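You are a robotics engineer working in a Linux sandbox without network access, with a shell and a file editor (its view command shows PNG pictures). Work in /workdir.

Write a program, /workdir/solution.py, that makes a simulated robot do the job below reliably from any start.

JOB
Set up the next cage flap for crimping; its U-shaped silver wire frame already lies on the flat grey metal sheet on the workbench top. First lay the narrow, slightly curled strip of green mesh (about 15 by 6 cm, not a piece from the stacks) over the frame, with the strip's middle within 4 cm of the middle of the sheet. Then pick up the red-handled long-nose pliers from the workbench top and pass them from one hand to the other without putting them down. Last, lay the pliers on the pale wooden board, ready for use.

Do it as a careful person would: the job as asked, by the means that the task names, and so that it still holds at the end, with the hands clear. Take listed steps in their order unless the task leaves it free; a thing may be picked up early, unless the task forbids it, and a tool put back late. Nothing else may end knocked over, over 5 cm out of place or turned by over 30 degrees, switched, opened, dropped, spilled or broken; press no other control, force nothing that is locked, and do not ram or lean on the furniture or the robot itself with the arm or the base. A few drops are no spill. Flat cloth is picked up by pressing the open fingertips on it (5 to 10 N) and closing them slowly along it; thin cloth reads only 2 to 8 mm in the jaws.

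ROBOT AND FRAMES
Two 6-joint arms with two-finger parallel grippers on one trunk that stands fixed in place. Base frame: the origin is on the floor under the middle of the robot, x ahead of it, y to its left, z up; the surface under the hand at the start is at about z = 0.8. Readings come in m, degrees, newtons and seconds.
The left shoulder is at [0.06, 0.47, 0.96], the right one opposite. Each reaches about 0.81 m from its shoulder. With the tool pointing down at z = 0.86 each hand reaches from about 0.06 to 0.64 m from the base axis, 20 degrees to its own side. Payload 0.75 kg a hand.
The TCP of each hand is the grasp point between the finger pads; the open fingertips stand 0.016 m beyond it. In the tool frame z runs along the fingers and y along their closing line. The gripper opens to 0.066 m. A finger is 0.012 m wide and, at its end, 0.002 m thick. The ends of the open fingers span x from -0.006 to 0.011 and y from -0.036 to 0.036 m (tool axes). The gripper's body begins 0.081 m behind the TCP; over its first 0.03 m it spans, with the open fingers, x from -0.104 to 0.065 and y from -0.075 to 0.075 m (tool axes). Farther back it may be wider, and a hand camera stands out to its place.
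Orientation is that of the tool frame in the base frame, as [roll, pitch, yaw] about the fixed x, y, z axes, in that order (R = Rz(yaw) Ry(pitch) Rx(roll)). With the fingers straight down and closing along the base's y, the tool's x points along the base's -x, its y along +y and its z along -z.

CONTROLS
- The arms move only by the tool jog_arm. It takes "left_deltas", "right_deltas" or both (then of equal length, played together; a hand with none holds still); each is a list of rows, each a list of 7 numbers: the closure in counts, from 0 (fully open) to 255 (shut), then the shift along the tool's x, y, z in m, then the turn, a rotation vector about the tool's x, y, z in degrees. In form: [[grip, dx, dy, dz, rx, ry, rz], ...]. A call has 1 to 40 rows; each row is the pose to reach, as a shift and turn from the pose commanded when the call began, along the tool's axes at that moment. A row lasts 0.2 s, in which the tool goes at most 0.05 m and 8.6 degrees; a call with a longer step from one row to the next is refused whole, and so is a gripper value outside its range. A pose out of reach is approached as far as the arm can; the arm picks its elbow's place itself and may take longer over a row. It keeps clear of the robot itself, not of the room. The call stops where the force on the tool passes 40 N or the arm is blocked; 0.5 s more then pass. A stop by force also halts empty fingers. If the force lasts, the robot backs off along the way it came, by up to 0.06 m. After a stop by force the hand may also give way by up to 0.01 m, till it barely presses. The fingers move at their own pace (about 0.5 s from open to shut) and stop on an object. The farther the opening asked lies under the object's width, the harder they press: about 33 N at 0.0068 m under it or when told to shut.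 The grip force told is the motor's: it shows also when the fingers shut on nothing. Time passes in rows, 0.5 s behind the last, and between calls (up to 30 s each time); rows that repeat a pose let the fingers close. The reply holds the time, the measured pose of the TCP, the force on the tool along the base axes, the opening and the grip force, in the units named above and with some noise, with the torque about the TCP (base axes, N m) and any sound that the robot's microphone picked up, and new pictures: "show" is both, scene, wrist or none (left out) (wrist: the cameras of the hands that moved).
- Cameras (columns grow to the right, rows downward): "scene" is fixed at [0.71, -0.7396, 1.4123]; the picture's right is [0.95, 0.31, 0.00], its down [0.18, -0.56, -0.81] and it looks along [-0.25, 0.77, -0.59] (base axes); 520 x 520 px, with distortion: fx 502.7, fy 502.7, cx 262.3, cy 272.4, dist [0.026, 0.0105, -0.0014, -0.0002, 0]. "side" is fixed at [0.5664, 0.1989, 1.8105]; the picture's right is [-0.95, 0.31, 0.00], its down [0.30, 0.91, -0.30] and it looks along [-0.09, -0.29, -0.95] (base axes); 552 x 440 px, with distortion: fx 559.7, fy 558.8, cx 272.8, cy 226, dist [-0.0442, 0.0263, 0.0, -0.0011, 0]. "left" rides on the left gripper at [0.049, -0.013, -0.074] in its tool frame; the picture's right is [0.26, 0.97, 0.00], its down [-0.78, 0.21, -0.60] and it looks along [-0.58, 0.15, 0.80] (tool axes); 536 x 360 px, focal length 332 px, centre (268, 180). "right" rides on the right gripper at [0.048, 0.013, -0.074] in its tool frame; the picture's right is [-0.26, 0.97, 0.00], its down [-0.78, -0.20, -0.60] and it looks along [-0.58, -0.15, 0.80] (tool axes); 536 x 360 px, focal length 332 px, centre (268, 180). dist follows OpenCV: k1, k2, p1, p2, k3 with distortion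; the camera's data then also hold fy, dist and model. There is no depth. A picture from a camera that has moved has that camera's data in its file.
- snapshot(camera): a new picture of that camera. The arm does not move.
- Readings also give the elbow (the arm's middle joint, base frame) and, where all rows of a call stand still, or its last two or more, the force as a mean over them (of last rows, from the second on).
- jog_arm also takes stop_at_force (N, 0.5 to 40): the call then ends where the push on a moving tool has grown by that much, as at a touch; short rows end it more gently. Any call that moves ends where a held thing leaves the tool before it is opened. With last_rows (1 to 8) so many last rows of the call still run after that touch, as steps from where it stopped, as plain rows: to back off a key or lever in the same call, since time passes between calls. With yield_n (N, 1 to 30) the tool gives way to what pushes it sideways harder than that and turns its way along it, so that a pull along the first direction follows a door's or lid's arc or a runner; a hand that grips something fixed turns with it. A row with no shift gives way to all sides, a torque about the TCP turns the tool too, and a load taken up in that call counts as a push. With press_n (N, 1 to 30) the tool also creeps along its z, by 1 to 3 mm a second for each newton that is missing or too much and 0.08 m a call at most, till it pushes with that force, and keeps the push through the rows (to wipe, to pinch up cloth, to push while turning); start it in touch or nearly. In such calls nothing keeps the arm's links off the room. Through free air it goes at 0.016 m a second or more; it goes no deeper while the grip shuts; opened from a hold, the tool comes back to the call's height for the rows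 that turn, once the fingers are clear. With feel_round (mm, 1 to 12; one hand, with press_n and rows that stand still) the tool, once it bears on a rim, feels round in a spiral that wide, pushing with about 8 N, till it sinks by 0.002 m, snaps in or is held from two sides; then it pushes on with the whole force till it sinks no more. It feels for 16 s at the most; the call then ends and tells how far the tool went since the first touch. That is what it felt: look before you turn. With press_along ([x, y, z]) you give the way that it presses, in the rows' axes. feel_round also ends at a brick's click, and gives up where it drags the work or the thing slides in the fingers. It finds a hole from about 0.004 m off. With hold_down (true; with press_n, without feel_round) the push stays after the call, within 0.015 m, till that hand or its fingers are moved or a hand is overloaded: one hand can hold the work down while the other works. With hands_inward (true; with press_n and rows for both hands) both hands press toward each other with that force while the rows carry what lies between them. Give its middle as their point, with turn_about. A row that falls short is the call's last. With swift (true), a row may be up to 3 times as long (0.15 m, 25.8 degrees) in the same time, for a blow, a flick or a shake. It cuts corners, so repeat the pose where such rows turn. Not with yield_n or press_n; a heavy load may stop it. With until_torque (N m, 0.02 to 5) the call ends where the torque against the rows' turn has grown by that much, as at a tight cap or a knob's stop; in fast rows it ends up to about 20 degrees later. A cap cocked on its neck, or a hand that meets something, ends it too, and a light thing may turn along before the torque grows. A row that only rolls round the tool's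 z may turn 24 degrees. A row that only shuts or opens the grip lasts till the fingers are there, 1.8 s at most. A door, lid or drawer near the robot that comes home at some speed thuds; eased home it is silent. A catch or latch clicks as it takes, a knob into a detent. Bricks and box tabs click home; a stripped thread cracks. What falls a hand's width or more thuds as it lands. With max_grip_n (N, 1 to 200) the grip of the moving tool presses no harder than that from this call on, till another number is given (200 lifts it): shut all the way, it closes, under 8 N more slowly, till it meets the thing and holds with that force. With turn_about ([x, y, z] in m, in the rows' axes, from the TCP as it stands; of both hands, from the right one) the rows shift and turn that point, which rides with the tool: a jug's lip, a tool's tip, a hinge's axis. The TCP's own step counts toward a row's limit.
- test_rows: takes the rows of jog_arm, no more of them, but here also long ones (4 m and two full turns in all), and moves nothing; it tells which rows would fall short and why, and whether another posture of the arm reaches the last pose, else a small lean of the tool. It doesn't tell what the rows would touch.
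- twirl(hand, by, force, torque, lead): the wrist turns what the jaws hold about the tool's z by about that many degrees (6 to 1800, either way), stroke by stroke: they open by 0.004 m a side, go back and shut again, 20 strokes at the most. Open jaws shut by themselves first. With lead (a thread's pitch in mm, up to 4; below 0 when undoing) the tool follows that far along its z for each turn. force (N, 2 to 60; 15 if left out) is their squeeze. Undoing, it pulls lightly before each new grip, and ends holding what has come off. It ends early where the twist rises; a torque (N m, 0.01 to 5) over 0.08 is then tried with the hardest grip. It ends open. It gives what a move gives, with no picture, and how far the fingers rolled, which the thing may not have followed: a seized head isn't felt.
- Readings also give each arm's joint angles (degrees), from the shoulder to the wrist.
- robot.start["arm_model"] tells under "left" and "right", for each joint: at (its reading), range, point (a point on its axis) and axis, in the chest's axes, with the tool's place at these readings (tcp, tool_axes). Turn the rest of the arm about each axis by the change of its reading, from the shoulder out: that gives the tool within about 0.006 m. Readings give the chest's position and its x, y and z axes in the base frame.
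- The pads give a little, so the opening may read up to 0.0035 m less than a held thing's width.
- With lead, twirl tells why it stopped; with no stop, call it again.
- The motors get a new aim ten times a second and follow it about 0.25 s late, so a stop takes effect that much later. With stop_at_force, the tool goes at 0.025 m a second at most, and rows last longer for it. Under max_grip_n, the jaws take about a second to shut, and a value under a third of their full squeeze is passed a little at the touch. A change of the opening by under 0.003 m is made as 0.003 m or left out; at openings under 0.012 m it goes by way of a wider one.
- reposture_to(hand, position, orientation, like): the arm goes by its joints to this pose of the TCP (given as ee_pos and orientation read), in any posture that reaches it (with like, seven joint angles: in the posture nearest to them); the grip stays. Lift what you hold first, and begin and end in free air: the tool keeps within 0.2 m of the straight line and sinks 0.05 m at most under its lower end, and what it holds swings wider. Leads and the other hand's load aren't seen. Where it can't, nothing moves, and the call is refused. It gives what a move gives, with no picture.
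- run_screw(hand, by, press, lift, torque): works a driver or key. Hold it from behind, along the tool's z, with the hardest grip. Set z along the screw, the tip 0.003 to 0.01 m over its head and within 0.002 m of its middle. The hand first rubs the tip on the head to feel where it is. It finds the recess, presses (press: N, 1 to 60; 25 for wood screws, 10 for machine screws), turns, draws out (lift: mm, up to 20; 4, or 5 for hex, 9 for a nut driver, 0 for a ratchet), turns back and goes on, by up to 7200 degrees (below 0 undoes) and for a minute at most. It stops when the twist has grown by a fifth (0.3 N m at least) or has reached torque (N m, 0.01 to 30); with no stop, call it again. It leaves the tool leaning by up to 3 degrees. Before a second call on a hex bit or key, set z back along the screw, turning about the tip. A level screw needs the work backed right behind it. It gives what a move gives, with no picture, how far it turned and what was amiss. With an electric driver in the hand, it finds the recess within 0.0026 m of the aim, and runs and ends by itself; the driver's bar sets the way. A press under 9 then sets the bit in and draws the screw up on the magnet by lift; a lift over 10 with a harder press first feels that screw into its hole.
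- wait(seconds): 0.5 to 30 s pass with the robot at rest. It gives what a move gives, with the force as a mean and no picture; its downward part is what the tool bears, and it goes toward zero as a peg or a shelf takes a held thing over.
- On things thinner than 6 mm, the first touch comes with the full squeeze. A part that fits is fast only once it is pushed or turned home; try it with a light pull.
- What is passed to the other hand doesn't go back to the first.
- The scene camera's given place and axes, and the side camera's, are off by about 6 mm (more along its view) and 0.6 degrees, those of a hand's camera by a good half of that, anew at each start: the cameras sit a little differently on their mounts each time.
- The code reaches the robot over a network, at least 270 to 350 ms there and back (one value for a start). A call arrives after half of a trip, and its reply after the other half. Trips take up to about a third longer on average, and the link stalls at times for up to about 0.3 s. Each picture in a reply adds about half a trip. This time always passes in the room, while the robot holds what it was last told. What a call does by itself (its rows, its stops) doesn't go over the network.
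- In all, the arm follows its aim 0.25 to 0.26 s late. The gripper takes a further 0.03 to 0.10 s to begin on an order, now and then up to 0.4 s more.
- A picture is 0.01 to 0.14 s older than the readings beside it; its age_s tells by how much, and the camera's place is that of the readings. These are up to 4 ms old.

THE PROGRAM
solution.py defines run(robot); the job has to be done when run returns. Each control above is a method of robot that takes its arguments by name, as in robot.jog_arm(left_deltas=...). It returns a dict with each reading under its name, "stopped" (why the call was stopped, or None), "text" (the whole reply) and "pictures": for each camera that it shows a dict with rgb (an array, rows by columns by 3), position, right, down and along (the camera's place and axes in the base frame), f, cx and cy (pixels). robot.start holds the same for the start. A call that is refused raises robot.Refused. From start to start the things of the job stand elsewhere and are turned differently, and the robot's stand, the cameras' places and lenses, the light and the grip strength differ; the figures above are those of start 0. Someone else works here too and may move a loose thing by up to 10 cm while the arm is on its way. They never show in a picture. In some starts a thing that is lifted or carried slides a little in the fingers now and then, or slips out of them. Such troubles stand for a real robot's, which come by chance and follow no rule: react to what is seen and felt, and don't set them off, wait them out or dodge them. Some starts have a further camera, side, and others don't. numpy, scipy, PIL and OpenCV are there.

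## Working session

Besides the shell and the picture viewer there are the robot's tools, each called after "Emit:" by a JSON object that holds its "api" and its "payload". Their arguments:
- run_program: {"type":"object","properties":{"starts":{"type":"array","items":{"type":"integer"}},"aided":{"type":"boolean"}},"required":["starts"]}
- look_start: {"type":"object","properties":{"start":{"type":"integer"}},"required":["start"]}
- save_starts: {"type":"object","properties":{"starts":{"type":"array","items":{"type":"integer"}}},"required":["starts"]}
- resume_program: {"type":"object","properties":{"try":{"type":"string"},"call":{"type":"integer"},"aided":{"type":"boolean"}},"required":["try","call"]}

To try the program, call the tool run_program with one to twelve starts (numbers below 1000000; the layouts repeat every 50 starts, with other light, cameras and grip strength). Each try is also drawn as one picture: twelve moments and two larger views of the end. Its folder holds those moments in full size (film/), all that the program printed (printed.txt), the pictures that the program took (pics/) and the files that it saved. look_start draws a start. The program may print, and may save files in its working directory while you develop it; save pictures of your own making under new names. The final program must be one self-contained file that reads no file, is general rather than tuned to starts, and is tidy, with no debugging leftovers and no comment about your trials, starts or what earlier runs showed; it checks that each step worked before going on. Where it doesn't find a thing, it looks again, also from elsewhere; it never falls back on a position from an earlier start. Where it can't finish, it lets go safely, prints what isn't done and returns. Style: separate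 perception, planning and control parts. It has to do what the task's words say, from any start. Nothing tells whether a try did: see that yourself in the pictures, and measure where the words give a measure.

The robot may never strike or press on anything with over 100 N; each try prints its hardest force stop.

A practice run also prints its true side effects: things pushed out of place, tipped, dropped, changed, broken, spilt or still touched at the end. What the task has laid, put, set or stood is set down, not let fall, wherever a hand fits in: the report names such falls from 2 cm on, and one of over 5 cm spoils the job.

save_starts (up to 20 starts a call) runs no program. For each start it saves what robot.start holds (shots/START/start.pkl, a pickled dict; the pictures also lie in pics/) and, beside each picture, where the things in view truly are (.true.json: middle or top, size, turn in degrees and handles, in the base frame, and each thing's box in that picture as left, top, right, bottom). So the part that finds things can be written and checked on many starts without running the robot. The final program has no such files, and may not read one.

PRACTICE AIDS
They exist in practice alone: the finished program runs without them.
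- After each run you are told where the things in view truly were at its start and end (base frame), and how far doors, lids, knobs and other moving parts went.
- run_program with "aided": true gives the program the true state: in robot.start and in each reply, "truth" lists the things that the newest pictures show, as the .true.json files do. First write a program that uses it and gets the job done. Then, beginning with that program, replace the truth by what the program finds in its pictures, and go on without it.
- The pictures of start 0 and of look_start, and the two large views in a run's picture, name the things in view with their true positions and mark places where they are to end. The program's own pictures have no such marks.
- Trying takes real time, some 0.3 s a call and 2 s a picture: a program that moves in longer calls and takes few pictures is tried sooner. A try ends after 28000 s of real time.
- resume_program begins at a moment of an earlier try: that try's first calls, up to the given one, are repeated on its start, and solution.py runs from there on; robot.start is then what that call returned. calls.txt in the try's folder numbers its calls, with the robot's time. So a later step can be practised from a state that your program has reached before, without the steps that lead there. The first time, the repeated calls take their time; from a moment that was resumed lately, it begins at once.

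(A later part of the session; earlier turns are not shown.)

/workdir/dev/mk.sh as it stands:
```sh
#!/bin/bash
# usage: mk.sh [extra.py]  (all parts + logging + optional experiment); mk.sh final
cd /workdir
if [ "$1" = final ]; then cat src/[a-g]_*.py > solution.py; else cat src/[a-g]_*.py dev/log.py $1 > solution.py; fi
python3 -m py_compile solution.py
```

```bash
cd /workdir; cat src/e_plan.py src/f_rig.py
```

```text
# ======================================================================================
# Planning
# ======================================================================================

OTHER = {"left": "right", "right": "left"}
TOOL_POINTS = np.vstack([*fingers(flat_pose(0, 0, 0, 0), 0.026), GRIPPER, (GRIPPER + [0.003, 0, 0.016]) / 2,
                         [0, 0, -0.22] + 0.05 * CUBE])
PLIERS_POINTS = np.array([[u, side * v, -PLIERS_HEIGHT] for side in (1, -1) for u, v in
                          [(0.052, 0.002), (0.025, 0.006), (0.0, 0.01), (-0.03, 0.017), (-0.065, 0.026), (-0.1, 0.025)]])
PLIERS_BULK = PLIERS_POINTS[PLIERS_POINTS[:, 0] > -0.07]
PLIERS_MIDDLE = np.array([-0.024, 0.0, 0.0])
STRIP_POINTS = np.c_[block(STRIP_SIZE, 0.03), np.full(15, -STRIP_WIRES.height)]
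PASS_HEIGHT = BENCH_Z + 0.056
PASS_ANGLE = 88.0
PASS_DEPTH = 0.003


@dataclass(frozen=True)
class Site:
    """A place to grip the pliers, in their frame: how the fingers lean there, and how far above the bench they end."""
    u: float
    v: float
    direction: float
    opening: float
    tilts: tuple = (10, 20, 30, 38, 44, 50, 54, 57)
    squeeze: float = 200
    widths: tuple = (0.007, 0.016)
    lift: float = 0.0
    dislike: float = 0.0


@dataclass(frozen=True)
class Grip:
    hand: str
    site: Site
    tilt: float
    skew: float = 0.0

    @cached_property
    def hold(self):
        """The tool's pose in the pliers' frame; the fingers' lowest corner is level with their underside."""
        axes = tool_axes(self.site.direction + self.skew, self.tilt)
        pad, corner = axes @ [0.005, 0.0, 0.011], axes @ [0.010, 0.0, 0.016]
        return Pose(np.array([self.site.u - pad[0], self.site.v - pad[1], -PLIERS_HEIGHT - corner[2]]), axes)


@dataclass(frozen=True)
class Move:
    """A grip on the lying pliers; with a way (poses of the tool), they are slid to the goal and not lifted."""
    cost: float = np.inf
    grip: Grip = None
    way: list = None
    goal: Pose = None


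def cheapest(moves):
    return min(moves, key=lambda move: move.cost, default=Move())


# Two hands fit on one handle if they lean away from each other, and each holds the pliers level.
END = Site(-0.072, -0.0204, 3.0, 0.026, (20, 30, 38, 44, 50, 56))
NECK = Site(-0.043, -0.0138, 194.0, 0.021, (20, 32, 38, 44, 51))
# By the head or a handle's tail, far pliers can be steered over the bench to where a hand can pick them up.
STEER_SITES = (Site(0.011, 0.0, 180.0, 0.034, squeeze=14, widths=(0.011, 0.026), lift=0.0015),
               Site(0.019, 0.0, 180.0, 0.034, squeeze=10, widths=(0.009, 0.024), lift=0.0015, dislike=1.5),
               Site(-0.086, -0.0205, 0.0, 0.028, squeeze=14, widths=(0.006, 0.016)),
               Site(-0.086, 0.0205, 0.0, 0.028, squeeze=14, widths=(0.006, 0.016), dislike=1.0))
# The thin, tapering nose holds only square between the very fingertips, for a straight tug. Fingers that
# come askew must skim the bench, or it ducks under them; their pinch then turns the pliers square.
TUG_SITES = tuple(Site(u, 0.0, 180.0, 0.03, squeeze=7, widths=(0.002, 0.02), lift=0.004, dislike=dislike)
                  for u, dislike in ((0.028, 0.0), (0.033, 0.3), (0.038, 0.8), (0.043, 1.8), (0.047, 3.0)))
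TURN_SITES = tuple(replace(site, squeeze=5, lift=0.0005, dislike=site.dislike + 1.0) for site in TUG_SITES)
SKEWS = (0, -10, 10, -20, 20, -30, 30, -40, 40)


def strip_hold(direction, tilt):
    """The tool's pose in the strip's frame: a finger on each long edge, at the crown of its arch."""
    axes = tool_axes(direction, tilt)
    return Pose(-axes @ [0.0025, 0.0, 0.007], axes)


def best(options, what):
    """The option of least cost, from pairs of cost and option."""
    cost, option = min(options, key=lambda pair: pair[0], default=(np.inf, None))
    if not np.isfinite(cost):
        raise Trouble(f"there is no way to {what}")
    return option


class Planner:
    """Chooses hands, grips and poses for the bench as it stands; each choice has a cost."""

    def __init__(self, calibration, things, clutter, moving=None):
        self.calibration, self.things = calibration, things
        grid = bench_grid(*BENCH_AREA, MAP_STEP / 3)[::3, ::3]
        heights = clutter
        for name, size, height in (("sheet", SHEET_SIZE, 0.003), ("board", BOARD_SIZE, BOARD_HEIGHT),
                                   ("strip", STRIP_SIZE, 0.02)):
            if name != moving:
                heights = np.maximum(heights, height * (covers(things[name], size, grid) > 0))
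        self.heights = cv2.dilate(heights, np.ones((7, 7)))
        self.layings = {}

    def ground(self, points):
        cells = ((points[:, :2] - np.min(BENCH_AREA, axis=1)) / MAP_STEP).astype(int)
        return self.heights[tuple(np.clip(cells, 0, np.array(self.heights.shape) - 1).T)]

    def crowding(self, points):
        """The cost of points that reach down into things on the bench."""
        ground = self.ground(points)
        return 0.5 * np.sum((ground > 0) * ramp(ground + BENCH_Z - points[:, 2], -0.004, 0.006))

    def strain(self, hand, pose):
        """The cost of an arm that is near full stretch, near a joint's end or near a straight wrist."""
        model = self.calibration.models[hand]
        if model.slack(pose) <= 0.001:
            return np.inf
        angles = self.calibration.readings_for(hand, pose)
        _, _, elbow, roll, pitch, spin = angles
        if not model.in_range(angles, 1.0) or pitch < 6:
            return np.inf
        return (4 * ramp(elbow, 45, 10) ** 2 + 8 * ramp(elbow, 22, 6) + ramp(elbow, 130, 165) + ramp(pitch, 25, 6)
                + ramp(pitch, 110, 126) + ramp(max(abs(roll), abs(spin)), 130, 175))

    def effort(self, hand, pose):
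        strain = self.strain(hand, pose)
        return strain + self.crowding(pose.apply(TOOL_POINTS)) if np.isfinite(strain) else strain

    def viewpoint(self, hand, target, distance, direction=None):
        """A pose from which the hand's camera sees a place well, between and above the fingertips."""
        outward = bearing(target - self.calibration.models[hand].shoulder)
        mount = self.calibration.mount(hand)
        ray = mount.R @ [0.0, -0.15, 1.0]
        seen = mount.p + np.outer(np.array([1.0, 1.2, 1.5, 2.0]) * distance, ray / np.linalg.norm(ray))
        options = []
        for turn, tilt, (farther, point) in itertools.product((0, 25, -25, 50, -50), range(-10, 51, 10), enumerate(seen)):
            axes = tool_axes((outward if direction is None else direction) + turn, tilt)
            pose = Pose(target - axes @ point, axes)
            if pose.p[2] > target[2] + 0.075:
                cost = abs(turn) / 30 + abs(tilt - 5) / 30 + 0.6 * farther + self.strain(hand, pose)
                options.append((cost + 0.2 * self.crowding(pose.apply(TOOL_POINTS)), pose))
        return best(options, f"look at {target.round(2)} with the {hand} hand")

    def strip_move(self, goal):
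        """The hand, its hold and where it lays the strip: at the goal, else where the other hand gets on with it."""
        strip, options = self.things["strip"], []
        midway = [flat_pose(x, y, BENCH_Z + STRIP_WIRES.height, yaw) for x, y, yaw in itertools.product(
            (0.36, 0.42), np.arange(-0.15, 0.16, 0.03), range(0, 360, 45))]
        midway = [pose for pose in midway if not self.ground(pose.apply(STRIP_POINTS)).any()
                  and np.linalg.norm(pose.p - strip.p) > 0.04]
        for hand, direction, tilt in itertools.product(HANDS, (0, 180), (0, -10, 10, 20, 30, 40)):
            hold = strip_hold(direction, tilt)
            cost = self.strain(hand, strip @ hold) + abs(tilt) / 25
            if np.isfinite(cost):
                options += [(cost + self.effort(hand, pose @ hold), (hand, hold, pose))
                            for pose in (goal, goal @ flat_pose(0, 0, 0, 180))]
                options += [(cost + 6 + self.strain(hand, pose @ hold) + 10 * np.linalg.norm(pose.p - goal.p),
                             (hand, hold, pose)) for pose in midway]
        return best(options, "bring the strip to the sheet")

    @cached_property
    def board_places(self):
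        """Poses of the pliers on the board, least cost first; only the handles' tails may overhang, at a high cost."""
        board, places = self.things["board"], []
        for du, dv, yaw in itertools.product(np.arange(-6, 7) * 0.015, np.arange(-3, 4) * 0.015, range(0, 360, 15)):
            pose = board @ flat_pose(du, dv, PLIERS_HEIGHT, yaw) @ flat_pose(*-PLIERS_MIDDLE, 0)
            margin = covers(board, BOARD_SIZE, pose.apply(PLIERS_POINTS)).min()
            if covers(board, BOARD_SIZE, pose.apply(PLIERS_BULK)).min() > 0.003:
                cost = 2 * ramp(margin, 0.035, 0.0) ** 2 + 8 * ramp(margin, 0.006, -0.03) + 15 * np.hypot(du, dv)
                places.append((cost, pose))
        return sorted(places, key=lambda place: place[0])

    def laying(self, grip):
        """The cost of laying the pliers on the board with this grip, and the pose to lay them in."""
        if grip not in self.layings:
            found = (np.inf, None)
            for cost, pose in self.board_places:
                if cost < found[0]:
                    found = min(found, (cost + self.effort(grip.hand, pose @ grip.hold), pose), key=lambda pair: pair[0])
            self.layings[grip] = found
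        return self.layings[grip]

    def taking(self, grip):
        """The cost of going on with the other hand from this grip, and that hand's grip."""
        site = NECK if grip.site == END else END
        grips = [Grip(OTHER[grip.hand], site, tilt) for tilt in site.tilts if tilt + grip.tilt >= PASS_ANGLE]
        return min([(self.laying(other)[0] + abs(other.tilt - 44) / 20, other) for other in grips],
                   key=lambda pair: pair[0], default=(np.inf, None))

    def meeting(self, giving, taking):
        """Where the pliers change hands: in easy reach of both, and over the bare bench."""
        side, options = 1 if giving.hand == "right" else -1, []
        for x, y, direction in itertools.product(np.arange(0.36, 0.57, 0.04), np.arange(-0.15, 0.16, 0.025), range(60, 121, 10)):
            pose = flat_pose(x, y, PASS_HEIGHT, side * direction - giving.site.direction)
            cost = self.strain(giving.hand, pose @ giving.hold) + self.strain(taking.hand, pose @ taking.hold)
            if np.isfinite(cost):
                tool = pose @ taking.hold
                cost += self.strain(taking.hand, tool.shifted(-0.045 * tool.R[:, 2])) + abs(direction - 90) / 100
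                options.append((cost + self.crowding(pose.at_height(BENCH_Z + 0.007).apply(PLIERS_POINTS)) / 2, pose))
        return best(options, "pass the pliers from hand to hand")

    def grips(self, hand, sites, skews):
        """The three best grips at these sites on the pliers as they lie."""
        grips = [Grip(hand, site, tilt, skew) for site in sites for tilt in site.tilts for skew in skews]
        moves = [Move(self.effort(hand, self.things["pliers"] @ grip.hold) + grip.site.dislike + (grip.skew / 22) ** 2
                      + ramp(grip.tilt, 40, 60), grip) for grip in grips]
        return [move for move in sorted(moves, key=lambda move: move.cost)[:3] if np.isfinite(move.cost)]

    def squared(self, grip):
        """The pliers' pose once this grip has turned them square to the fingers."""
        return self.things["pliers"] @ grip.hold @ replace(grip, skew=0.0).hold.inverse()

    def sliding(self, grip, goal):
        """The move that slides the pliers to a goal; the fingers may stand up as they go."""
        square, start, shares = replace(grip, skew=0.0), self.squared(grip), np.linspace(0, 1, 13)
        short, moves = wrap(goal.yaw - start.yaw), []
        for turn, last_tilt in itertools.product((short, short - 360 * np.sign(short)), {grip.tilt, 45, 35, 25, 10}):
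            if last_tilt <= grip.tilt and abs(turn) < 200:
                places = [flat_pose(*start.p + share * (goal.p - start.p), start.yaw + share * turn) for share in shares]
                way = [place @ replace(square, tilt=grip.tilt + share * (last_tilt - grip.tilt)).hold
                       for place, share in zip(places, shares)]
                effort = np.mean([self.effort(grip.hand, pose) for pose in way])
                if np.isfinite(effort):
                    angles = [self.calibration.readings_for(grip.hand, pose) for pose in way]
                    scrape = np.mean([self.crowding(place.apply(PLIERS_POINTS)) for place in places])
                    if np.abs(np.diff(angles, axis=0)).max() < 30:
                        moves.append(Move(effort + 3 * scrape + (grip.tilt - last_tilt) / 60, grip, way, goal))
        return cheapest(moves)

    def steering(self, hand, onward):
        """The move that steers the pliers toward where this hand can take one of the onward grips."""
        pliers, chosen = self.things["pliers"], self.grips(hand, STEER_SITES, SKEWS)
        places = [flat_pose(x, y, pliers.p[2], yaw) @ flat_pose(*-PLIERS_MIDDLE, 0) for x, y, yaw in itertools.product(
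            np.arange(0.42, 0.70, 0.03), np.arange(-0.18, 0.19, 0.03), range(0, 360, 15))]
        places = [pose for pose in places if not self.ground(pose.apply(PLIERS_POINTS * [1.15, 1.6, 1])).any()]
        if not chosen or not places:
            return Move()
        marks = np.array([pose.apply(PLIERS_POINTS[[0, 5]]).ravel() for pose in [pliers] + places])
        distances = 6 * np.linalg.norm(marks[:, None] - marks[None, 1:], axis=2)
        picking = np.array([min(cost + 2 * self.effort(hand, pose @ grip.hold) for grip, cost in onward.items())
                            for pose in places])
        costs = distances[0] + np.minimum(picking, 2 + np.min(2 * distances[1:] + picking, axis=1))
        found = Move()
        for taking, k in itertools.product(chosen, np.argsort(costs)[:150]):
            if taking.cost + costs[k] < found.cost and distances[0, k] > 0.2:
                move = self.sliding(taking.grip, places[k])
                found = cheapest([found, replace(move, cost=move.cost + taking.cost + costs[k])])
        return found

    def tugging(self, hand):
        """The move that draws the pliers straight in by the nose, or that first turns them square for it."""
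        chosen, moves = self.grips(hand, TUG_SITES, SKEWS[:1]) + self.grips(hand, TURN_SITES, SKEWS[1:]), []
        for taking, length in itertools.product(chosen, (0.02, 0.04, 0.06)):
            square = self.squared(taking.grip)
            move = self.sliding(taking.grip, square @ flat_pose(length, 0, 0, 0))
            move = replace(move, cost=move.cost + taking.cost + 40 * (0.06 - length))
            moves.append(replace(move, way=[], goal=square) if taking.grip.skew else move)
        return cheapest(moves)

    def pliers_move(self, hand, to_pass):
        """This hand's best next move on the lying pliers, whether it is to pass them on or to lay them."""
        grips = [Grip(hand, site, tilt) for site in (END, NECK) for tilt in site.tilts]
        costs = [(self.taking if to_pass else self.laying)(grip)[0] + abs(grip.tilt - 42) / 20 for grip in grips]
        onward = {grip: cost for grip, cost in zip(grips, costs) if np.isfinite(cost)}
        if not onward:
            return Move()
        least = min(onward.values())
        found = cheapest(Move(cost + self.effort(hand, self.things["pliers"] @ grip.hold), grip)
                         for grip, cost in onward.items())
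        if found.cost > least + 2:
            move = self.steering(hand, {grip: cost for grip, cost in onward.items() if 38 <= grip.tilt <= 44} or onward)
            found = cheapest([found, replace(move, cost=move.cost + 1.5)])
        if found.cost > least + 8:
            move = self.tugging(hand)
            found = cheapest([found, replace(move, cost=move.cost + least + 8)])
        return found


# ======================================================================================
# Control: moving the arms and using the cameras
# ======================================================================================

class Arm:
    """Moves one hand to true poses, making up for its joint offsets and its friction.

    A joint trails its aim by a lag that depends on the way it last turned. The lags start from
    typical values and are measured anew whenever the hand settles in free air.
    """

    TYPICAL_LAG = np.array([[0.1, -0.3, 0.0, 0.15, 0.15, 0.15], [-0.15, -2.6, -0.7, -0.2, -0.25, -0.25]])
    LAG_GAP = np.array([[0.2, 1.5, 0.4, 0.25, 0.3, 0.25], [0.35, 3.3, 0.9, 0.6, 0.55, 0.5]])
    DEAD_BAND = np.array([0.06, 0.08, 0.12, 0.25, 0.2, 0.3])

    def __init__(self, rig, hand):
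        self.rig, self.hand, self.calibration = rig, hand, rig.calibration
        self.model = rig.calibration.models[hand]
        self.closure = 0
        self.lose_track()

    @property
    def angles(self):
        reply = self.rig.reply
        return self.model.from_readings(reply[f"{self.hand}_joint angles"], reply[f"{self.hand}_ee_pos"])

    @property
    def pose(self):
        return self.calibration.tool(self.hand, self.angles)

    @property
    def width(self):
        return self.rig.reply[f"{self.hand}_width"]

    def lose_track(self):
        """After a stop the robot's commanded pose is not known; take it to be where the arm is."""
        self.aim, self.rising = self.angles, np.ones(6, bool)
        self.lag, self.in_step = self.TYPICAL_LAG.copy(), False

    def get_in_step(self):
        """Give the robot an absolute pose that holds the arm still, so that its command is known again."""
        if self.in_step:
            return
        aim = self.angles + self.TYPICAL_LAG.mean(axis=0)
        pose = self.model.pose(aim)
        try:
            self.rig.call("reposture_to", hand=self.hand, position=pose.p.tolist(),
                          orientation=Rotation.from_matrix(pose.R).as_euler("xyz", degrees=True).tolist(),
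                          like=self.model.to_readings(aim).tolist())
            self.aim = aim
        except self.rig.robot.Refused:
            pass
        self.in_step = True

    def send(self, aims, **options):
        """Command these joint aims, as rows of tool poses."""
        poses, last = [], self.aim
        for aim in aims:
            before, after = self.model.pose(last), self.model.pose(aim)
            parts = int(max(np.linalg.norm(after.p - before.p) / 0.04,
                            np.linalg.norm(rotvec(after.R @ before.R.T)) / 7.0)) + 1
            poses += [last + (aim - last) * k / parts for k in range(1, parts + 1)]
            last = aim
        for first in range(0, len(poses), 40):
            origin = self.model.pose(self.aim).inverse()
            steps = [origin @ self.model.pose(aim) for aim in poses[first:first + 40]]
            rows = [[self.closure, *step.p.tolist(), *rotvec(step.R).tolist()] for step in steps]
            try:
                reply = self.rig.call("jog_arm", **{f"{self.hand}_deltas": rows}, **options)
            except self.rig.robot.Refused as refusal:
                self.lose_track()
                raise Trouble(f"a move of the {self.hand} hand was refused: {refusal}")
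            self.aim = poses[first:first + 40][-1]
            if reply["stopped"] or "out of reach" in reply["text"]:
                self.lose_track()
                raise Trouble(f"the {self.hand} hand was stopped: {reply['stopped'] or 'out of reach'}")

    def follow(self, path):
        """Take the joints through these read angles."""
        self.get_in_step()
        at, aim, aims = self.angles, self.aim, []
        for angles in path:
            moves = np.abs(angles - at) > self.DEAD_BAND
            self.rising = np.where(moves, angles > at, self.rising)
            at = np.where(moves, angles, at)
            aim = np.where(moves, angles + np.where(self.rising, *self.lag), aim)
            aim = np.clip(aim, self.model.low + 0.3, self.model.high - 0.3)
            aim[2] = max(aim[2], 3.0)
            aims.append(aim)
        self.send(aims)

    def swing(self, pose, load=None):
        """Go to a pose through free air, all joints turning evenly; neither hand nor load dips on the way."""
        points = TOOL_POINTS if load is None else np.vstack([TOOL_POINTS, load])
        floor = min(end.apply(points)[:, 2].min() for end in (self.pose, pose))
        start, goal = self.angles, self.calibration.readings_for(self.hand, pose)
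        steps = max(np.linalg.norm(pose.p - self.pose.p) / 0.03, np.abs(goal - start).max() / 6.0)
        shares = np.linspace(0, 1, int(steps * (1.0 if load is None else 1.5)) + 3)[1:]
        path = [start + (goal - start) * (share + share ** 2 * (3 - 2 * share)) / 2 for share in shares]
        for angles in path[:-1]:
            lowest = min(self.calibration.tool(self.hand, angles).apply(points), key=lambda point: point[2])
            lever = np.linalg.norm(lowest[:2] - self.model.shoulder[:2])
            angles[1] -= np.degrees(max(floor - 0.002 - lowest[2], 0.0) / lever)
        self.follow(path)
        self.note_lag()

    def trace(self, poses, step=0.01):
        """Go through poses in straight lines, by this much a row."""
        path = []
        for start, end in zip([self.pose] + poses, poses):
            steps = int(max(np.linalg.norm(end.p - start.p) / step,
                            np.linalg.norm(rotvec(end.R @ start.R.T)) / (300 * step))) + 1
            path += [start.toward(end, k / steps) for k in range(1, steps + 1)]
        self.follow([self.calibration.readings_for(self.hand, pose) for pose in path])

    def note_lag(self):
        typical = np.where(self.rising, *self.TYPICAL_LAG)
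        lag = np.clip(self.aim - self.angles, typical - 2.5, typical + 2.5)
        gap = np.clip(np.where(self.rising, lag - self.lag[1], self.lag[0] - lag), *self.LAG_GAP)
        self.lag = np.where(self.rising, [lag, lag - gap], [lag + gap, lag])

    def settle(self, pose, level=0.002, upright=0.005, tries=3):
        """Correct the hand, which is near this pose and free in the air, until it is within these tolerances."""
        for _ in range(tries):
            self.note_lag()
            here = self.pose
            miss, turn = here.p - pose.p, np.linalg.norm(rotvec(here.R @ pose.R.T))
            if np.linalg.norm(miss[:2]) < level and abs(miss[2]) < upright and turn < 1.5:
                return
            self.trace([pose.shifted(miss[2] * UP) if -upright < miss[2] < 0 else pose], 0.005)
        self.note_lag()

    def lower_onto(self, pose, press=0.003):
        """Go down to a pose that lies on the bench, aiming this much lower; tells whether the hand got there."""
        for depth in (press, press + 0.007):
            self.trace([pose.shifted(-depth * UP)], 0.004)
            if self.pose.p[2] < pose.p[2] + 0.003:
                break
        return self.pose.p[2] < pose.p[2] + 0.002 + press

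    def glide_to(self, pose, forward):
        """Reach out to a pose in short, level steps, so that no joint turns back; tells whether its height is true.

        A step back comes first, to measure the lags for the way home.
        """
        self.swing(pose.shifted(0.024 * UP - 0.022 * forward))
        for back, up in ((0.037, 0.027), (0.025, 0.012), (0.015, 0.004), (0.007, 0.0005), (0.0, 0.0)):
            self.trace([pose.shifted(up * UP - back * forward)], 0.004)
            self.note_lag()
        return abs(self.pose.p[2] - pose.p[2]) < 0.0013

    def arrive(self, pose, load=None):
        self.swing(pose, load)
        self.settle(pose)

    def open_to(self, width):
        self.get_in_step()
        self.closure = int(round(255 * (1 - np.clip(width / FULL_OPENING, 0, 1))))
        self.send([self.aim] * 2)

    def squeeze(self, force):
        """Shut the fingers with this force; a gentle grip takes longer."""
        self.get_in_step()
        self.closure = 255
        self.send([self.aim] * (4 if force > 30 else 7), max_grip_n=force)


@dataclass(frozen=True)
class Shot:
    """A picture, with each arm's angles and opening at its time."""
    camera: str
    picture: dict
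    postures: dict


class Rig:
    """The robot with its newest readings, its calibration, its two arms and its cameras."""

    def __init__(self, robot):
        self.robot, self.reply = robot, robot.start
        self.calibration = Calibration(robot.start, {hand: ArmModel(robot.start, hand) for hand in HANDS})
        self.arms = {hand: Arm(self, hand) for hand in HANDS}
        self.room_cameras = [name for name in robot.start["pictures"] if name not in HANDS]
        self.room_poses = {}

    def call(self, control, **arguments):
        self.reply = getattr(self.robot, control)(**arguments)
        return self.reply

    def shoot(self, camera, learn=True):
        """Take a picture; that of an empty hand in free air also improves the calibration."""
        picture = self.robot.snapshot(camera=camera)["pictures"][camera]
        if learn and camera in HANDS:
            self.calibration.learn(camera, self.arms[camera].angles, picture)
        return Shot(camera, picture, {hand: (arm.angles, arm.width) for hand, arm in self.arms.items()})

    def sight(self, shot):
        """A shot, placed by the calibration as it stands."""
        parts = {hand: arm_parts(self.calibration, hand, *shot.postures[hand]) for hand in HANDS}
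        if shot.camera in HANDS:
            pose = self.calibration.camera(shot.camera, shot.postures[shot.camera][0])[0]
            return Sight(shot.picture, pose, parts[shot.camera][:2] + parts[OTHER[shot.camera]])
        if shot.camera not in self.room_poses:
            self.room_poses[shot.camera] = self.calibration.fixed_view(shot.picture).pose
        return Sight(shot.picture, self.room_poses[shot.camera], parts["left"] + parts["right"])

    def sights(self, shots):
        return [self.sight(shot) for shot in shots]

    def room_sights(self):
        return self.sights([self.shoot(camera) for camera in self.room_cameras])
```

```bash
cd /workdir; cat src/g_job.py
```

```text
# ======================================================================================
# Control: the job, step by step
# ======================================================================================

# Poses for looking over the bench, as x, y, z, yaw and tilt; the further ones are for a second look.
ROUNDS = {"left": [(0.30, 0.30, 1.05, -90, -5), (0.40, 0.10, 1.0, 60, 0), (0.52, 0.15, 0.98, -40, 25),
                   (0.22, 0.18, 1.08, 0, -10)],
          "right": [(0.24, -0.03, 1.0, 0, -10), (0.37, -0.15, 1.0, 90, -10), (0.38, -0.10, 1.0, -70, 0),
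                    (0.54, -0.14, 0.98, 35, 25)]}
FURTHER_ROUNDS = {"left": [(0.42, 0.30, 1.04, 0, 10), (0.45, 0.12, 1.02, -20, 5), (0.28, 0.10, 1.0, -110, -10)],
                  "right": [(0.40, -0.25, 1.06, 0, 10), (0.45, -0.10, 1.02, 20, 5), (0.28, -0.10, 1.0, 110, -10)]}
RESTS = {"left": (0.22, 0.38, 1.08, 0, -10), "right": (0.24, -0.33, 1.08, 0, -10)}
VIEW_DISTANCES = {"sheet": 0.33, "board": 0.3, "strip": 0.22, "pliers": 0.2}
STRIP_SQUEEZE, STRIP_WIDTHS = 6, (0.052, 0.064)


def tool_pose(x, y, z, yaw, tilt):
    return Pose(np.array([x, y, z]), tool_axes(yaw, tilt))


def apart(one, other):
    return np.linalg.norm(one.p[:2] - other.p[:2])


@dataclass(frozen=True)
class Load:
    """What a hand grips: the tool's pose in the thing's frame, and how the fingers stand on it."""
    name: str
    hold: Pose
    opening: float
    squeeze: float
    widths: tuple

    @staticmethod
    def of_pliers(grip):
        return Load("pliers", grip.hold, grip.site.opening, grip.site.squeeze, grip.site.widths)


class Job:
    """Does the steps in their order; each is checked, and tried anew from a fresh look if it fails."""

    def __init__(self, robot):
        self.rig = Rig(robot)
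        self.arms = self.rig.arms
        self.things, self.clutter = {}, None
        self.loads = {}
        self.resting = set()
        self.strip_place = self.board_seen_by = None
        self.first_hand = self.second_hand = self.taking = None
        self.to_do = ["lay the strip over the frame", "pass the pliers from hand to hand", "lay the pliers on the board"]

    def planner(self, moving=None):
        return Planner(self.rig.calibration, self.things, self.clutter, moving)

    # ---- Hands -------------------------------------------------------------------------

    def rest(self, hand):
        """Take an empty hand up and out of the way."""
        arm = self.arms[hand]
        if hand not in self.resting:
            if arm.pose.p[2] < BENCH_Z + 0.09:
                self.back_off(arm)
            arm.swing(tool_pose(*RESTS[hand]))
            self.resting.add(hand)
        if arm.closure:
            arm.open_to(FULL_OPENING)

    def use(self, hand):
        """This hand's arm, with the other hand out of its way."""
        self.rest(OTHER[hand])
        self.resting.discard(hand)
        return self.arms[hand]

    @staticmethod
    def back_off(arm):
        """Draw the fingers up, and then back along themselves."""
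        pose = arm.pose
        arm.trace([pose.shifted(0.012 * UP - 0.01 * pose.R[:, 2]), pose.shifted(0.04 * UP - 0.04 * pose.R[:, 2])], 0.008)

    def let_go(self, arm):
        arm.open_to(self.loads[arm.hand].opening)
        del self.loads[arm.hand]
        self.back_off(arm)
        arm.open_to(FULL_OPENING)

    def grasp(self, arm, load):
        """Shut the fingers on a thing and check that it is as wide as it should be."""
        self.loads[arm.hand] = load
        arm.squeeze(load.squeeze)
        self.check_hold(arm)

    def check_hold(self, arm):
        load = self.loads[arm.hand]
        if not load.widths[0] < arm.width < load.widths[1]:
            raise Trouble(f"the {arm.hand} hand reads {arm.width * 1000:.0f} mm on the {load.name}")

    def check_level(self, arm, before):
        """Check that the pliers have not tipped in the fingers since this shot of the hand's camera."""
        self.check_hold(arm)
        sights = self.rig.sights([before, self.rig.shoot(arm.hand, learn=False)])
        tool = self.rig.calibration.tool(arm.hand, before.postures[arm.hand][0])
        if handles_overlap(*sights, tool @ self.loads[arm.hand].hold.inverse()) < 0.47:
            raise Trouble(f"the pliers shifted in the {arm.hand} hand")

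    def carry(self, arm, goal):
        """Take the held thing to a pose in the air."""
        load = self.loads[arm.hand]
        arm.arrive(goal @ load.hold, load.hold.inverse().apply(STRIP_POINTS if load.name == "strip" else PLIERS_POINTS))
        self.check_hold(arm)

    def set_down(self, arm, goal):
        """Lower the held thing till it rests in this pose, and let go of it."""
        load = self.loads[arm.hand]
        above = (goal @ load.hold).shifted(0.012 * UP)
        arm.trace([above], 0.008)
        arm.settle(above, 0.003, 0.004, 2)
        arm.lower_onto(goal @ load.hold)
        self.things[load.name] = goal
        self.let_go(arm)

    def recover(self):
        """Set down whatever is held where it is, and take both hands away."""
        if len(self.loads) == 2:
            giver = self.arms[self.first_hand]
            self.let_go(giver if giver.closure < 255 else self.arms[OTHER[giver.hand]])
        for hand, load in list(self.loads.items()):
            arm = self.arms[hand]
            below = self.things[load.name] = self.resting_pose(load.name, arm.pose @ load.hold.inverse())
            aloft = arm.pose.p[2] > (below @ load.hold).p[2] + 0.015
            if aloft:
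                arm.squeeze(load.squeeze)
            if aloft and arm.width > 0.002:
                if load.name == "pliers" and hand != self.first_hand:
                    self.second_hand = hand
                self.set_down(arm, below)
            else:
                self.let_go(arm)
        for hand in sorted(HANDS, key=lambda hand: hand == self.first_hand):
            self.rest(hand)

    def withdraw(self):
        for _ in range(4):
            try:
                return self.recover()
            except Trouble as trouble:
                print(f"While withdrawing, {trouble}.")

    def persist(self, step, tries):
        """Repeat a step until it tells that it is done."""
        reasons = ["it took too many moves"]
        for _ in range(tries):
            try:
                if step():
                    return
            except Trouble as trouble:
                reasons.append(str(trouble))
                print(f"Trying again: {trouble}.")
                self.withdraw()
                if reasons[-4:].count(reasons[-1]) == 4:
                    break
        raise Trouble(reasons[-1])

    # ---- Looking -----------------------------------------------------------------------

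    def look_round(self, rounds):
        shots = []
        for hand in HANDS:
            arm = self.use(hand)
            for place in rounds[hand]:
                arm.swing(tool_pose(*place))
                shots.append(self.rig.shoot(hand))
            self.rest(hand)
            shots.append(self.rig.shoot(hand))
        return shots + [self.rig.shoot(camera) for camera in self.rig.room_cameras]

    def note(self, name, sights, near=None):
        """Look for a thing in these sights and keep its pose; tells whether it is there."""
        pose, score = PATTERNS[name].search(sights, near)
        if score > PATTERNS[name].enough:
            self.things[name] = pose
        return score > PATTERNS[name].enough

    def survey(self):
        """Calibrate the hands and find the things of the job and what else stands about."""
        shots = [self.rig.shoot(hand) for hand in HANDS]
        for rounds in (ROUNDS, FURTHER_ROUNDS):
            shots += self.look_round(rounds)
            for hand in HANDS:
                self.rig.calibration.learn_tips(hand, [shot.picture for shot in shots if shot.camera == hand])
            sights = self.rig.sights(shots)
            missing = [name for name in PATTERNS if not self.note(name, sights)]
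            if not missing:
                self.clutter = clutter_heights(sights, self.things)
                return True
        raise Trouble(f"no {' and no '.join(missing)} could be seen")

    def search_everywhere(self, name):
        for hand in HANDS:
            self.rest(hand)
        if not self.note(name, self.rig.room_sights(), self.things[name].p):
            if not any(self.note(name, self.rig.sights(self.look_round(rounds))) for rounds in (ROUNDS, FURTHER_ROUNDS)):
                raise Trouble(f"the {name} could not be seen")

    def inspect(self, hand, name):
        """Look at a thing from above, following it if it has moved; gives the shot that shows it."""
        for _ in range(4):
            last = self.things[name]
            middle = last.apply(HANDLES_MIDDLE if name == "pliers" else np.zeros(3))
            self.use(hand).swing(self.planner().viewpoint(hand, middle, VIEW_DISTANCES[name]))
            shot = self.rig.shoot(hand)
            if not self.note(name, [self.rig.sight(shot)], middle):
                self.search_everywhere(name)
            elif apart(self.things[name], last) < 0.035:
                return shot
        raise Trouble(f"the {hand} hand's camera did not find the {name}")

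    def has_moved(self, name, hand):
        """Look whether the sheet or the board is still in its place, and note its new one if not."""
        sights = self.rig.room_sights() + [self.rig.sight(self.rig.shoot(hand, learn=False))]
        pose, score = PATTERNS[name].search(sights, self.things[name].p)
        if score < PATTERNS[name].match(sights, self.things[name], 0.015, 0.0015, (-3.0, 0.0, 3.0))[1] + 0.1:
            return False
        self.things[name] = pose
        return True

    def resting_pose(self, name, pose):
        """The pose in which a thing would lie level on what is under it."""
        middle = pose.apply(PLIERS_MIDDLE if name == "pliers" else np.zeros(3))
        support = max(height * (covers(self.things[base], size, middle) > 0) for base, size, height in
                      (("sheet", SHEET_SIZE, 0.004), ("board", BOARD_SIZE, BOARD_HEIGHT)))
        return flat_pose(*pose.p[:2], BENCH_Z + support + (PLIERS if name == "pliers" else STRIP_WIRES).height, pose.yaw)

    def measure_strip(self, shot, reach):
        pose = fit_strip(self.rig.sight(shot), self.resting_pose("strip", self.things["strip"]), reach)
        if pose is None:
            raise Trouble("the strip's wires did not show where they were expected")
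        self.things["strip"] = pose
        return pose

    def measure_pliers(self, shots):
        guess = self.resting_pose("pliers", self.things["pliers"])
        pose = fit_pliers(self.rig.sights(shots), guess, (0.008, 0.008, 0.001), (1.0, 1.0, 6.0))
        if pose is None:
            raise Trouble("the pliers' handles did not show where they were expected")
        self.things["pliers"] = self.resting_pose("pliers", pose)
        return self.things["pliers"]

    def held_pliers(self, shots, guess):
        sights = self.rig.sights(shots)
        guess = PLIERS.match(sights[:1], guess, 0.03, 0.0015, np.arange(-9.0, 9.1, 3.0))[0]
        pose = fit_pliers(sights, guess, 0.008, 5.0)
        if pose is None:
            raise Trouble("the pliers' handles did not show in the other hand")
        return pose

    # ---- The strip ---------------------------------------------------------------------

    def find_frame(self):
        """Note the strip's place on the sheet: along it, halfway from its middle to the frame's."""
        sight = self.rig.sight(self.inspect("right", "sheet"))
        x, y, _ = np.clip(frame_middle(sight, self.things["sheet"]) / 2, -0.012, 0.012)
        self.strip_place = flat_pose(x, y, STRIP_WIRES.height + 0.002, 0.0)
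        return True

    def take_strip(self, arm, hold):
        """Come down over the strip, lining the fingers up with its edges, and grip it."""
        for height in (0.05, 0.02, 0.02, 0.02):
            before = self.things["strip"]
            arm.swing((before @ hold).shifted(height * UP))
            arm.settle((before @ hold).shifted(height * UP), 0.003 if height > 0.03 else 0.0012)
            tool = self.measure_strip(self.rig.shoot(arm.hand), (0.005, 0.03)) @ hold
            if apart(self.things["strip"], before) > 0.009:
                raise Trouble("the strip is not where it was")
            if height < 0.03 and abs((arm.pose.p - tool.p) @ tool.R[:, 1]) < 0.0012:
                break
        if not arm.lower_onto(tool.shifted(0.002 * UP)):
            raise Trouble("the fingers did not get down beside the strip")
        self.grasp(arm, Load("strip", hold, FULL_OPENING, STRIP_SQUEEZE, STRIP_WIDTHS))

    def move_strip(self):
        """Move the strip once; tells whether it then lies over the frame."""
        hand = self.planner("strip").strip_move(self.things["sheet"] @ self.strip_place)[0]
        self.measure_strip(self.inspect(hand, "strip"), 0.016)
        chosen, hold, goal = self.planner("strip").strip_move(self.things["sheet"] @ self.strip_place)
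        if chosen != hand:
            return False
        arm = self.arms[hand]
        self.take_strip(arm, hold)
        arm.trace([arm.pose.shifted(0.04 * UP)], 0.008)
        self.carry(arm, goal.shifted(0.03 * UP))
        on_sheet = self.things["sheet"].inverse() @ goal
        if self.has_moved("sheet", hand) and np.linalg.norm(on_sheet.p) < 0.04:
            goal = self.things["sheet"] @ on_sheet
            self.carry(arm, goal.shifted(0.03 * UP))
        self.set_down(arm, goal)
        return self.strip_is_laid()

    def strip_is_laid(self):
        sight = self.rig.sight(self.inspect("right", "sheet"))
        return self.note("strip", [sight], self.things["sheet"].p) and apart(self.things["strip"], self.things["sheet"]) < 0.03

    # ---- The pliers --------------------------------------------------------------------

    def plan_pliers(self, hand):
        move = self.planner().pliers_move(hand, to_pass=not self.second_hand)
        return replace(move, cost=move.cost + 6 * (self.first_hand == OTHER[hand]))

    def choose_hand(self):
        """The best move on the pliers and a shot of them; each hand judges its reach by its own camera."""
        hands, moves, shots = [self.second_hand] if self.second_hand else HANDS, {}, {}
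        while True:
            moves.update({hand: self.plan_pliers(hand) for hand in hands if hand not in shots})
            hand = min(hands, key=lambda hand: (moves[hand].cost, hand in shots))
            if hand in shots:
                return moves[hand], shots[hand]
            if self.board_seen_by != (self.second_hand or OTHER[hand]):
                self.board_seen_by = self.second_hand or OTHER[hand]
                self.inspect(self.board_seen_by, "board")
            shots[hand] = self.inspect(hand, "pliers")
            self.measure_pliers([shots[hand]])
            moves[hand] = self.plan_pliers(hand)

    def last_look(self, grip, shot):
        """Look at the pliers from close by, the way that the fingers will come, and plan the move anew."""
        before = self.measure_pliers([shot])
        direction = before.yaw + grip.site.direction + grip.skew
        self.use(grip.hand).swing(self.planner().viewpoint(grip.hand, before.apply(HANDLES_MIDDLE), 0.16, direction))
        if apart(self.measure_pliers([shot, self.rig.shoot(grip.hand)]), before) > 0.012:
            raise Trouble("the pliers are not where they were")
        return self.plan_pliers(grip.hand)

    def take_pliers(self, grip):
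        """Come down on the pliers as they lie, and grip them."""
        arm, tool = self.arms[grip.hand], self.things["pliers"] @ grip.hold
        arm.open_to(grip.site.opening)
        if grip.site.lift:
            forward = heading(self.things["pliers"].yaw + grip.site.direction + grip.skew / 2)
            there = any(arm.glide_to(tool.shifted(grip.site.lift * UP), forward) for _ in range(4))
        else:
            arm.swing(tool.shifted(0.035 * UP - 0.01 * tool.R[:, 2]))
            arm.trace([tool.shifted(0.02 * UP)], 0.005)
            arm.settle(tool.shifted(0.02 * UP), 0.002, 0.005)
            there = arm.lower_onto(tool, 0.005)
        if not there:
            raise Trouble("the fingers did not get down beside the pliers")
        self.first_hand = grip.hand
        self.grasp(arm, Load.of_pliers(grip))

    def pick_pliers(self):
        """Pick the pliers up and give the grip, or slide them nearer to that and give None."""
        move, shot = self.choose_hand()
        if np.isfinite(move.cost):
            move = self.last_look(move.grip, shot)
        if not np.isfinite(move.cost):
            raise Trouble("the pliers lie out of reach")
        arm = self.arms[move.grip.hand]
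        self.take_pliers(move.grip)
        if move.way is None:
            lying = self.rig.shoot(arm.hand, learn=False)
            arm.trace([arm.pose.shifted(0.045 * UP)], 0.008)
            self.check_level(arm, lying)
            return move.grip
        if move.way:
            arm.trace([pose.shifted(0.006 * UP) for pose in move.way[1:]], 0.008)
        self.things["pliers"] = move.goal
        self.let_go(arm)
        return None

    def pass_pliers(self):
        """Bring the pliers from the bench through one hand into the other; tells whether they got there."""
        if self.second_hand:
            return True
        giving = self.pick_pliers()
        if giving is None:
            return False
        planner = self.planner()
        taking = planner.taking(giving)[1]
        giver, taker = self.arms[giving.hand], self.arms[taking.hand]
        self.carry(giver, planner.meeting(giving, taking))
        self.resting.discard(taker.hand)
        pliers = giver.pose @ giving.hold.inverse()
        aslant = bearing((pliers @ taking.hold).R[:, 2]) * 0.4
        taker.swing(planner.viewpoint(taker.hand, pliers.apply(HANDLES_MIDDLE), 0.24, aslant))
        shots = [self.rig.shoot(taker.hand)]
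        tool = self.held_pliers(shots, pliers) @ taking.hold
        taker.arrive(tool.shifted(-0.045 * tool.R[:, 2]))
        shots.append(self.rig.shoot(taker.hand))
        tool = (self.held_pliers(shots, pliers) @ taking.hold).shifted(-PASS_DEPTH * UP)
        if tool.R[:, 2] @ giver.pose.R[:, 2] > np.cos(np.radians(PASS_ANGLE - 8)):
            raise Trouble("the pliers hang too far askew for the other hand")
        taker.open_to(taking.site.opening)
        taker.trace([tool.shifted(-0.024 * tool.R[:, 2])], 0.005)
        taker.settle(tool.shifted(-0.024 * tool.R[:, 2]), 0.0015, 0.002)
        taker.trace([tool], 0.004)
        taker.settle(tool, 0.0025, 0.0025, 1)
        self.grasp(taker, Load.of_pliers(taking))
        shared = self.rig.shoot(taker.hand, learn=False)
        self.let_go(giver)
        self.check_hold(taker)
        self.second_hand, self.taking = taker.hand, taking
        self.check_level(taker, shared)
        return True

    def lay_pliers(self):
        """Lay the pliers on the board, picking them up again if they were lost; tells whether they lie there."""
        if self.second_hand not in self.loads and self.pliers_are_laid():
            return True
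        grip = self.taking if self.second_hand in self.loads else self.pick_pliers()
        if grip is None:
            return False
        arm = self.use(grip.hand)
        for _ in range(3):
            goal = self.planner().laying(grip)[1]
            if goal is None:
                raise Trouble("the board is out of reach")
            self.carry(arm, goal.shifted(0.03 * UP))
            if not self.has_moved("board", grip.hand):
                break
        self.set_down(arm, goal)
        return self.pliers_are_laid()

    def pliers_are_laid(self):
        shot = self.inspect(self.second_hand, "board")
        if not self.note("pliers", [self.rig.sight(shot)], self.things["pliers"].p):
            return False
        return covers(self.things["board"], BOARD_SIZE, self.measure_pliers([shot]).apply(PLIERS_BULK)).min() > -0.005

    # ---- The whole job -----------------------------------------------------------------

    def do(self):
        self.persist(self.survey, 2)
        self.persist(self.find_frame, 3)
        steps = list(zip(self.to_do, (self.move_strip, self.pass_pliers, self.lay_pliers), (8, 14, 8)))
        for words, step, tries in steps:
            self.persist(step, tries)
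            self.to_do.remove(words)
        self.to_do.append("make sure that the strip still lies over the frame")
        self.persist(lambda: self.strip_is_laid() or self.move_strip(), 4)


def run(robot):
    job = Job(robot)
    try:
        job.do()
        print("Done: the strip lies over the frame, and the pliers changed hands and lie on the board.")
    except Trouble as trouble:
        print(f"Not done: {'; '.join(job.to_do)}. In the end {trouble}.")
    finally:
        job.withdraw()
```

```bash
cd /workdir; dev/mk.sh; cat dev/log.py; cat dev/brief.py
```

```text
# ---- development logging ----
import pickle,traceback
np.set_printoptions(suppress=True,linewidth=200,precision=1)
NOTES=[]
def note(*a):
    NOTES.append(' '.join(str(x) for x in a))
class Logged:
    def __init__(s,robot):
        s._r=robot; s.start=robot.start; s.Refused=robot.Refused; s.log=[('start',{},robot.start)]
    def __getattr__(s,name):
        def f(**kw):
            r=getattr(s._r,name)(**kw); s.log.append((name,kw,r))
            odd=[l for l in r['text'].split('\n') if l!='taken' and not l.startswith(('left_','right_','time_s','chest','left joints allow','right joints allow'))]
            if odd: note('   !',len(s.log)-1,name,odd)
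            return r
        return f
    def save(s): pickle.dump(s.log,open('log.pkl','wb'))
def fmt(x):
    if isinstance(x,Pose): return f'({x.p[0]:.3f},{x.p[1]:.3f},{x.p[2]:.3f} y{x.yaw:.0f} t{np.degrees(np.arccos(min(1,abs(x.R[2,2])))):.0f})'
    if isinstance(x,Grip): return f"[{x.hand[0]} {'END' if x.site==END else 'NECK' if x.site==NECK else (x.site.u,x.site.v)} t{x.tilt} k{x.skew}]"
    if isinstance(x,Move): return f'Move {x.cost:.1f} {fmt(x.grip)} {fmt(x.goal)}'
    if isinstance(x,Arm): return x.hand[0]
    if isinstance(x,(float,np.floating)): return f'{x:.4g}'
    if isinstance(x,tuple): return '<'+' '.join(fmt(y) for y in x)+'>'
    if isinstance(x,list): return f'[{len(x)}]'
    if isinstance(x,(Shot,Sight,np.ndarray,dict)): return '.'
    return str(x)
LOG=[None]
def spy(cls,name,extra=None):
    f=getattr(cls,name)
    def g(self,*a,**k):
        try: r=f(self,*a,**k)
        except Trouble as e:
            note(len(LOG[0].log)-1,name,*map(fmt,a),'RAISED',e); raise
        note(len(LOG[0].log)-1,name,*map(fmt,a),'->',fmt(r),extra(self,*a) if extra else ''); return r
    setattr(cls,name,g)
def _e(arm,pose):
    h=arm.pose; return f"err {pose.R.T@(h.p-pose.p)*1e3} dz {(h.p-pose.p)[2]*1e3:.1f} {np.linalg.norm(rotvec(h.R@pose.R.T)):.1f} F {arm.rig.reply[arm.hand+'_ft_force']} e{arm.angles[2]:.0f} p{arm.angles[4]:.0f}"
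spy(Arm,'trace',lambda s,p,*a:_e(s,p[-1])); spy(Arm,'swing',lambda s,p,*a:_e(s,p)); spy(Arm,'squeeze',lambda s,*a:f'w{s.width*1e3:.1f} z{s.pose.p[2]*1e3:.1f}')
spy(Pattern,'search',lambda s,*a:s.cue.__name__)
for n in ('strip_move','meeting'): spy(Planner,n)
for n in ('last_look','choose_hand','measure_strip','measure_pliers','held_pliers','has_moved','strip_is_laid','pliers_are_laid','set_down','search_everywhere'): spy(Job,n)
_ho=handles_overlap
def handles_overlap(*a):
    r=_ho(*a); note(len(LOG[0].log)-1,'overlap',f'{r:.2f}'); return r
_run=run
def run(robot):
    robot=LOG[0]=Logged(robot)
    try: _run(robot)
    except Exception: print(traceback.format_exc()[-900:])
    finally:
        robot.save(); open('notes.txt','w').write('\n'.join(NOTES)+'\n')
import sys,glob,re
for d in sorted(glob.glob(f'/workdir/runs/{sys.argv[1]}*')):
    print('==',d.split('/')[-1])
    for l in open(d+'/notes.txt'):
        if re.search(sys.argv[2] if len(sys.argv)>2 else 'RAISED|!|meeting|squeeze|overlap|moved.*True|laid -> False|everywhere',l): print('  ',l.strip()[:200])
```

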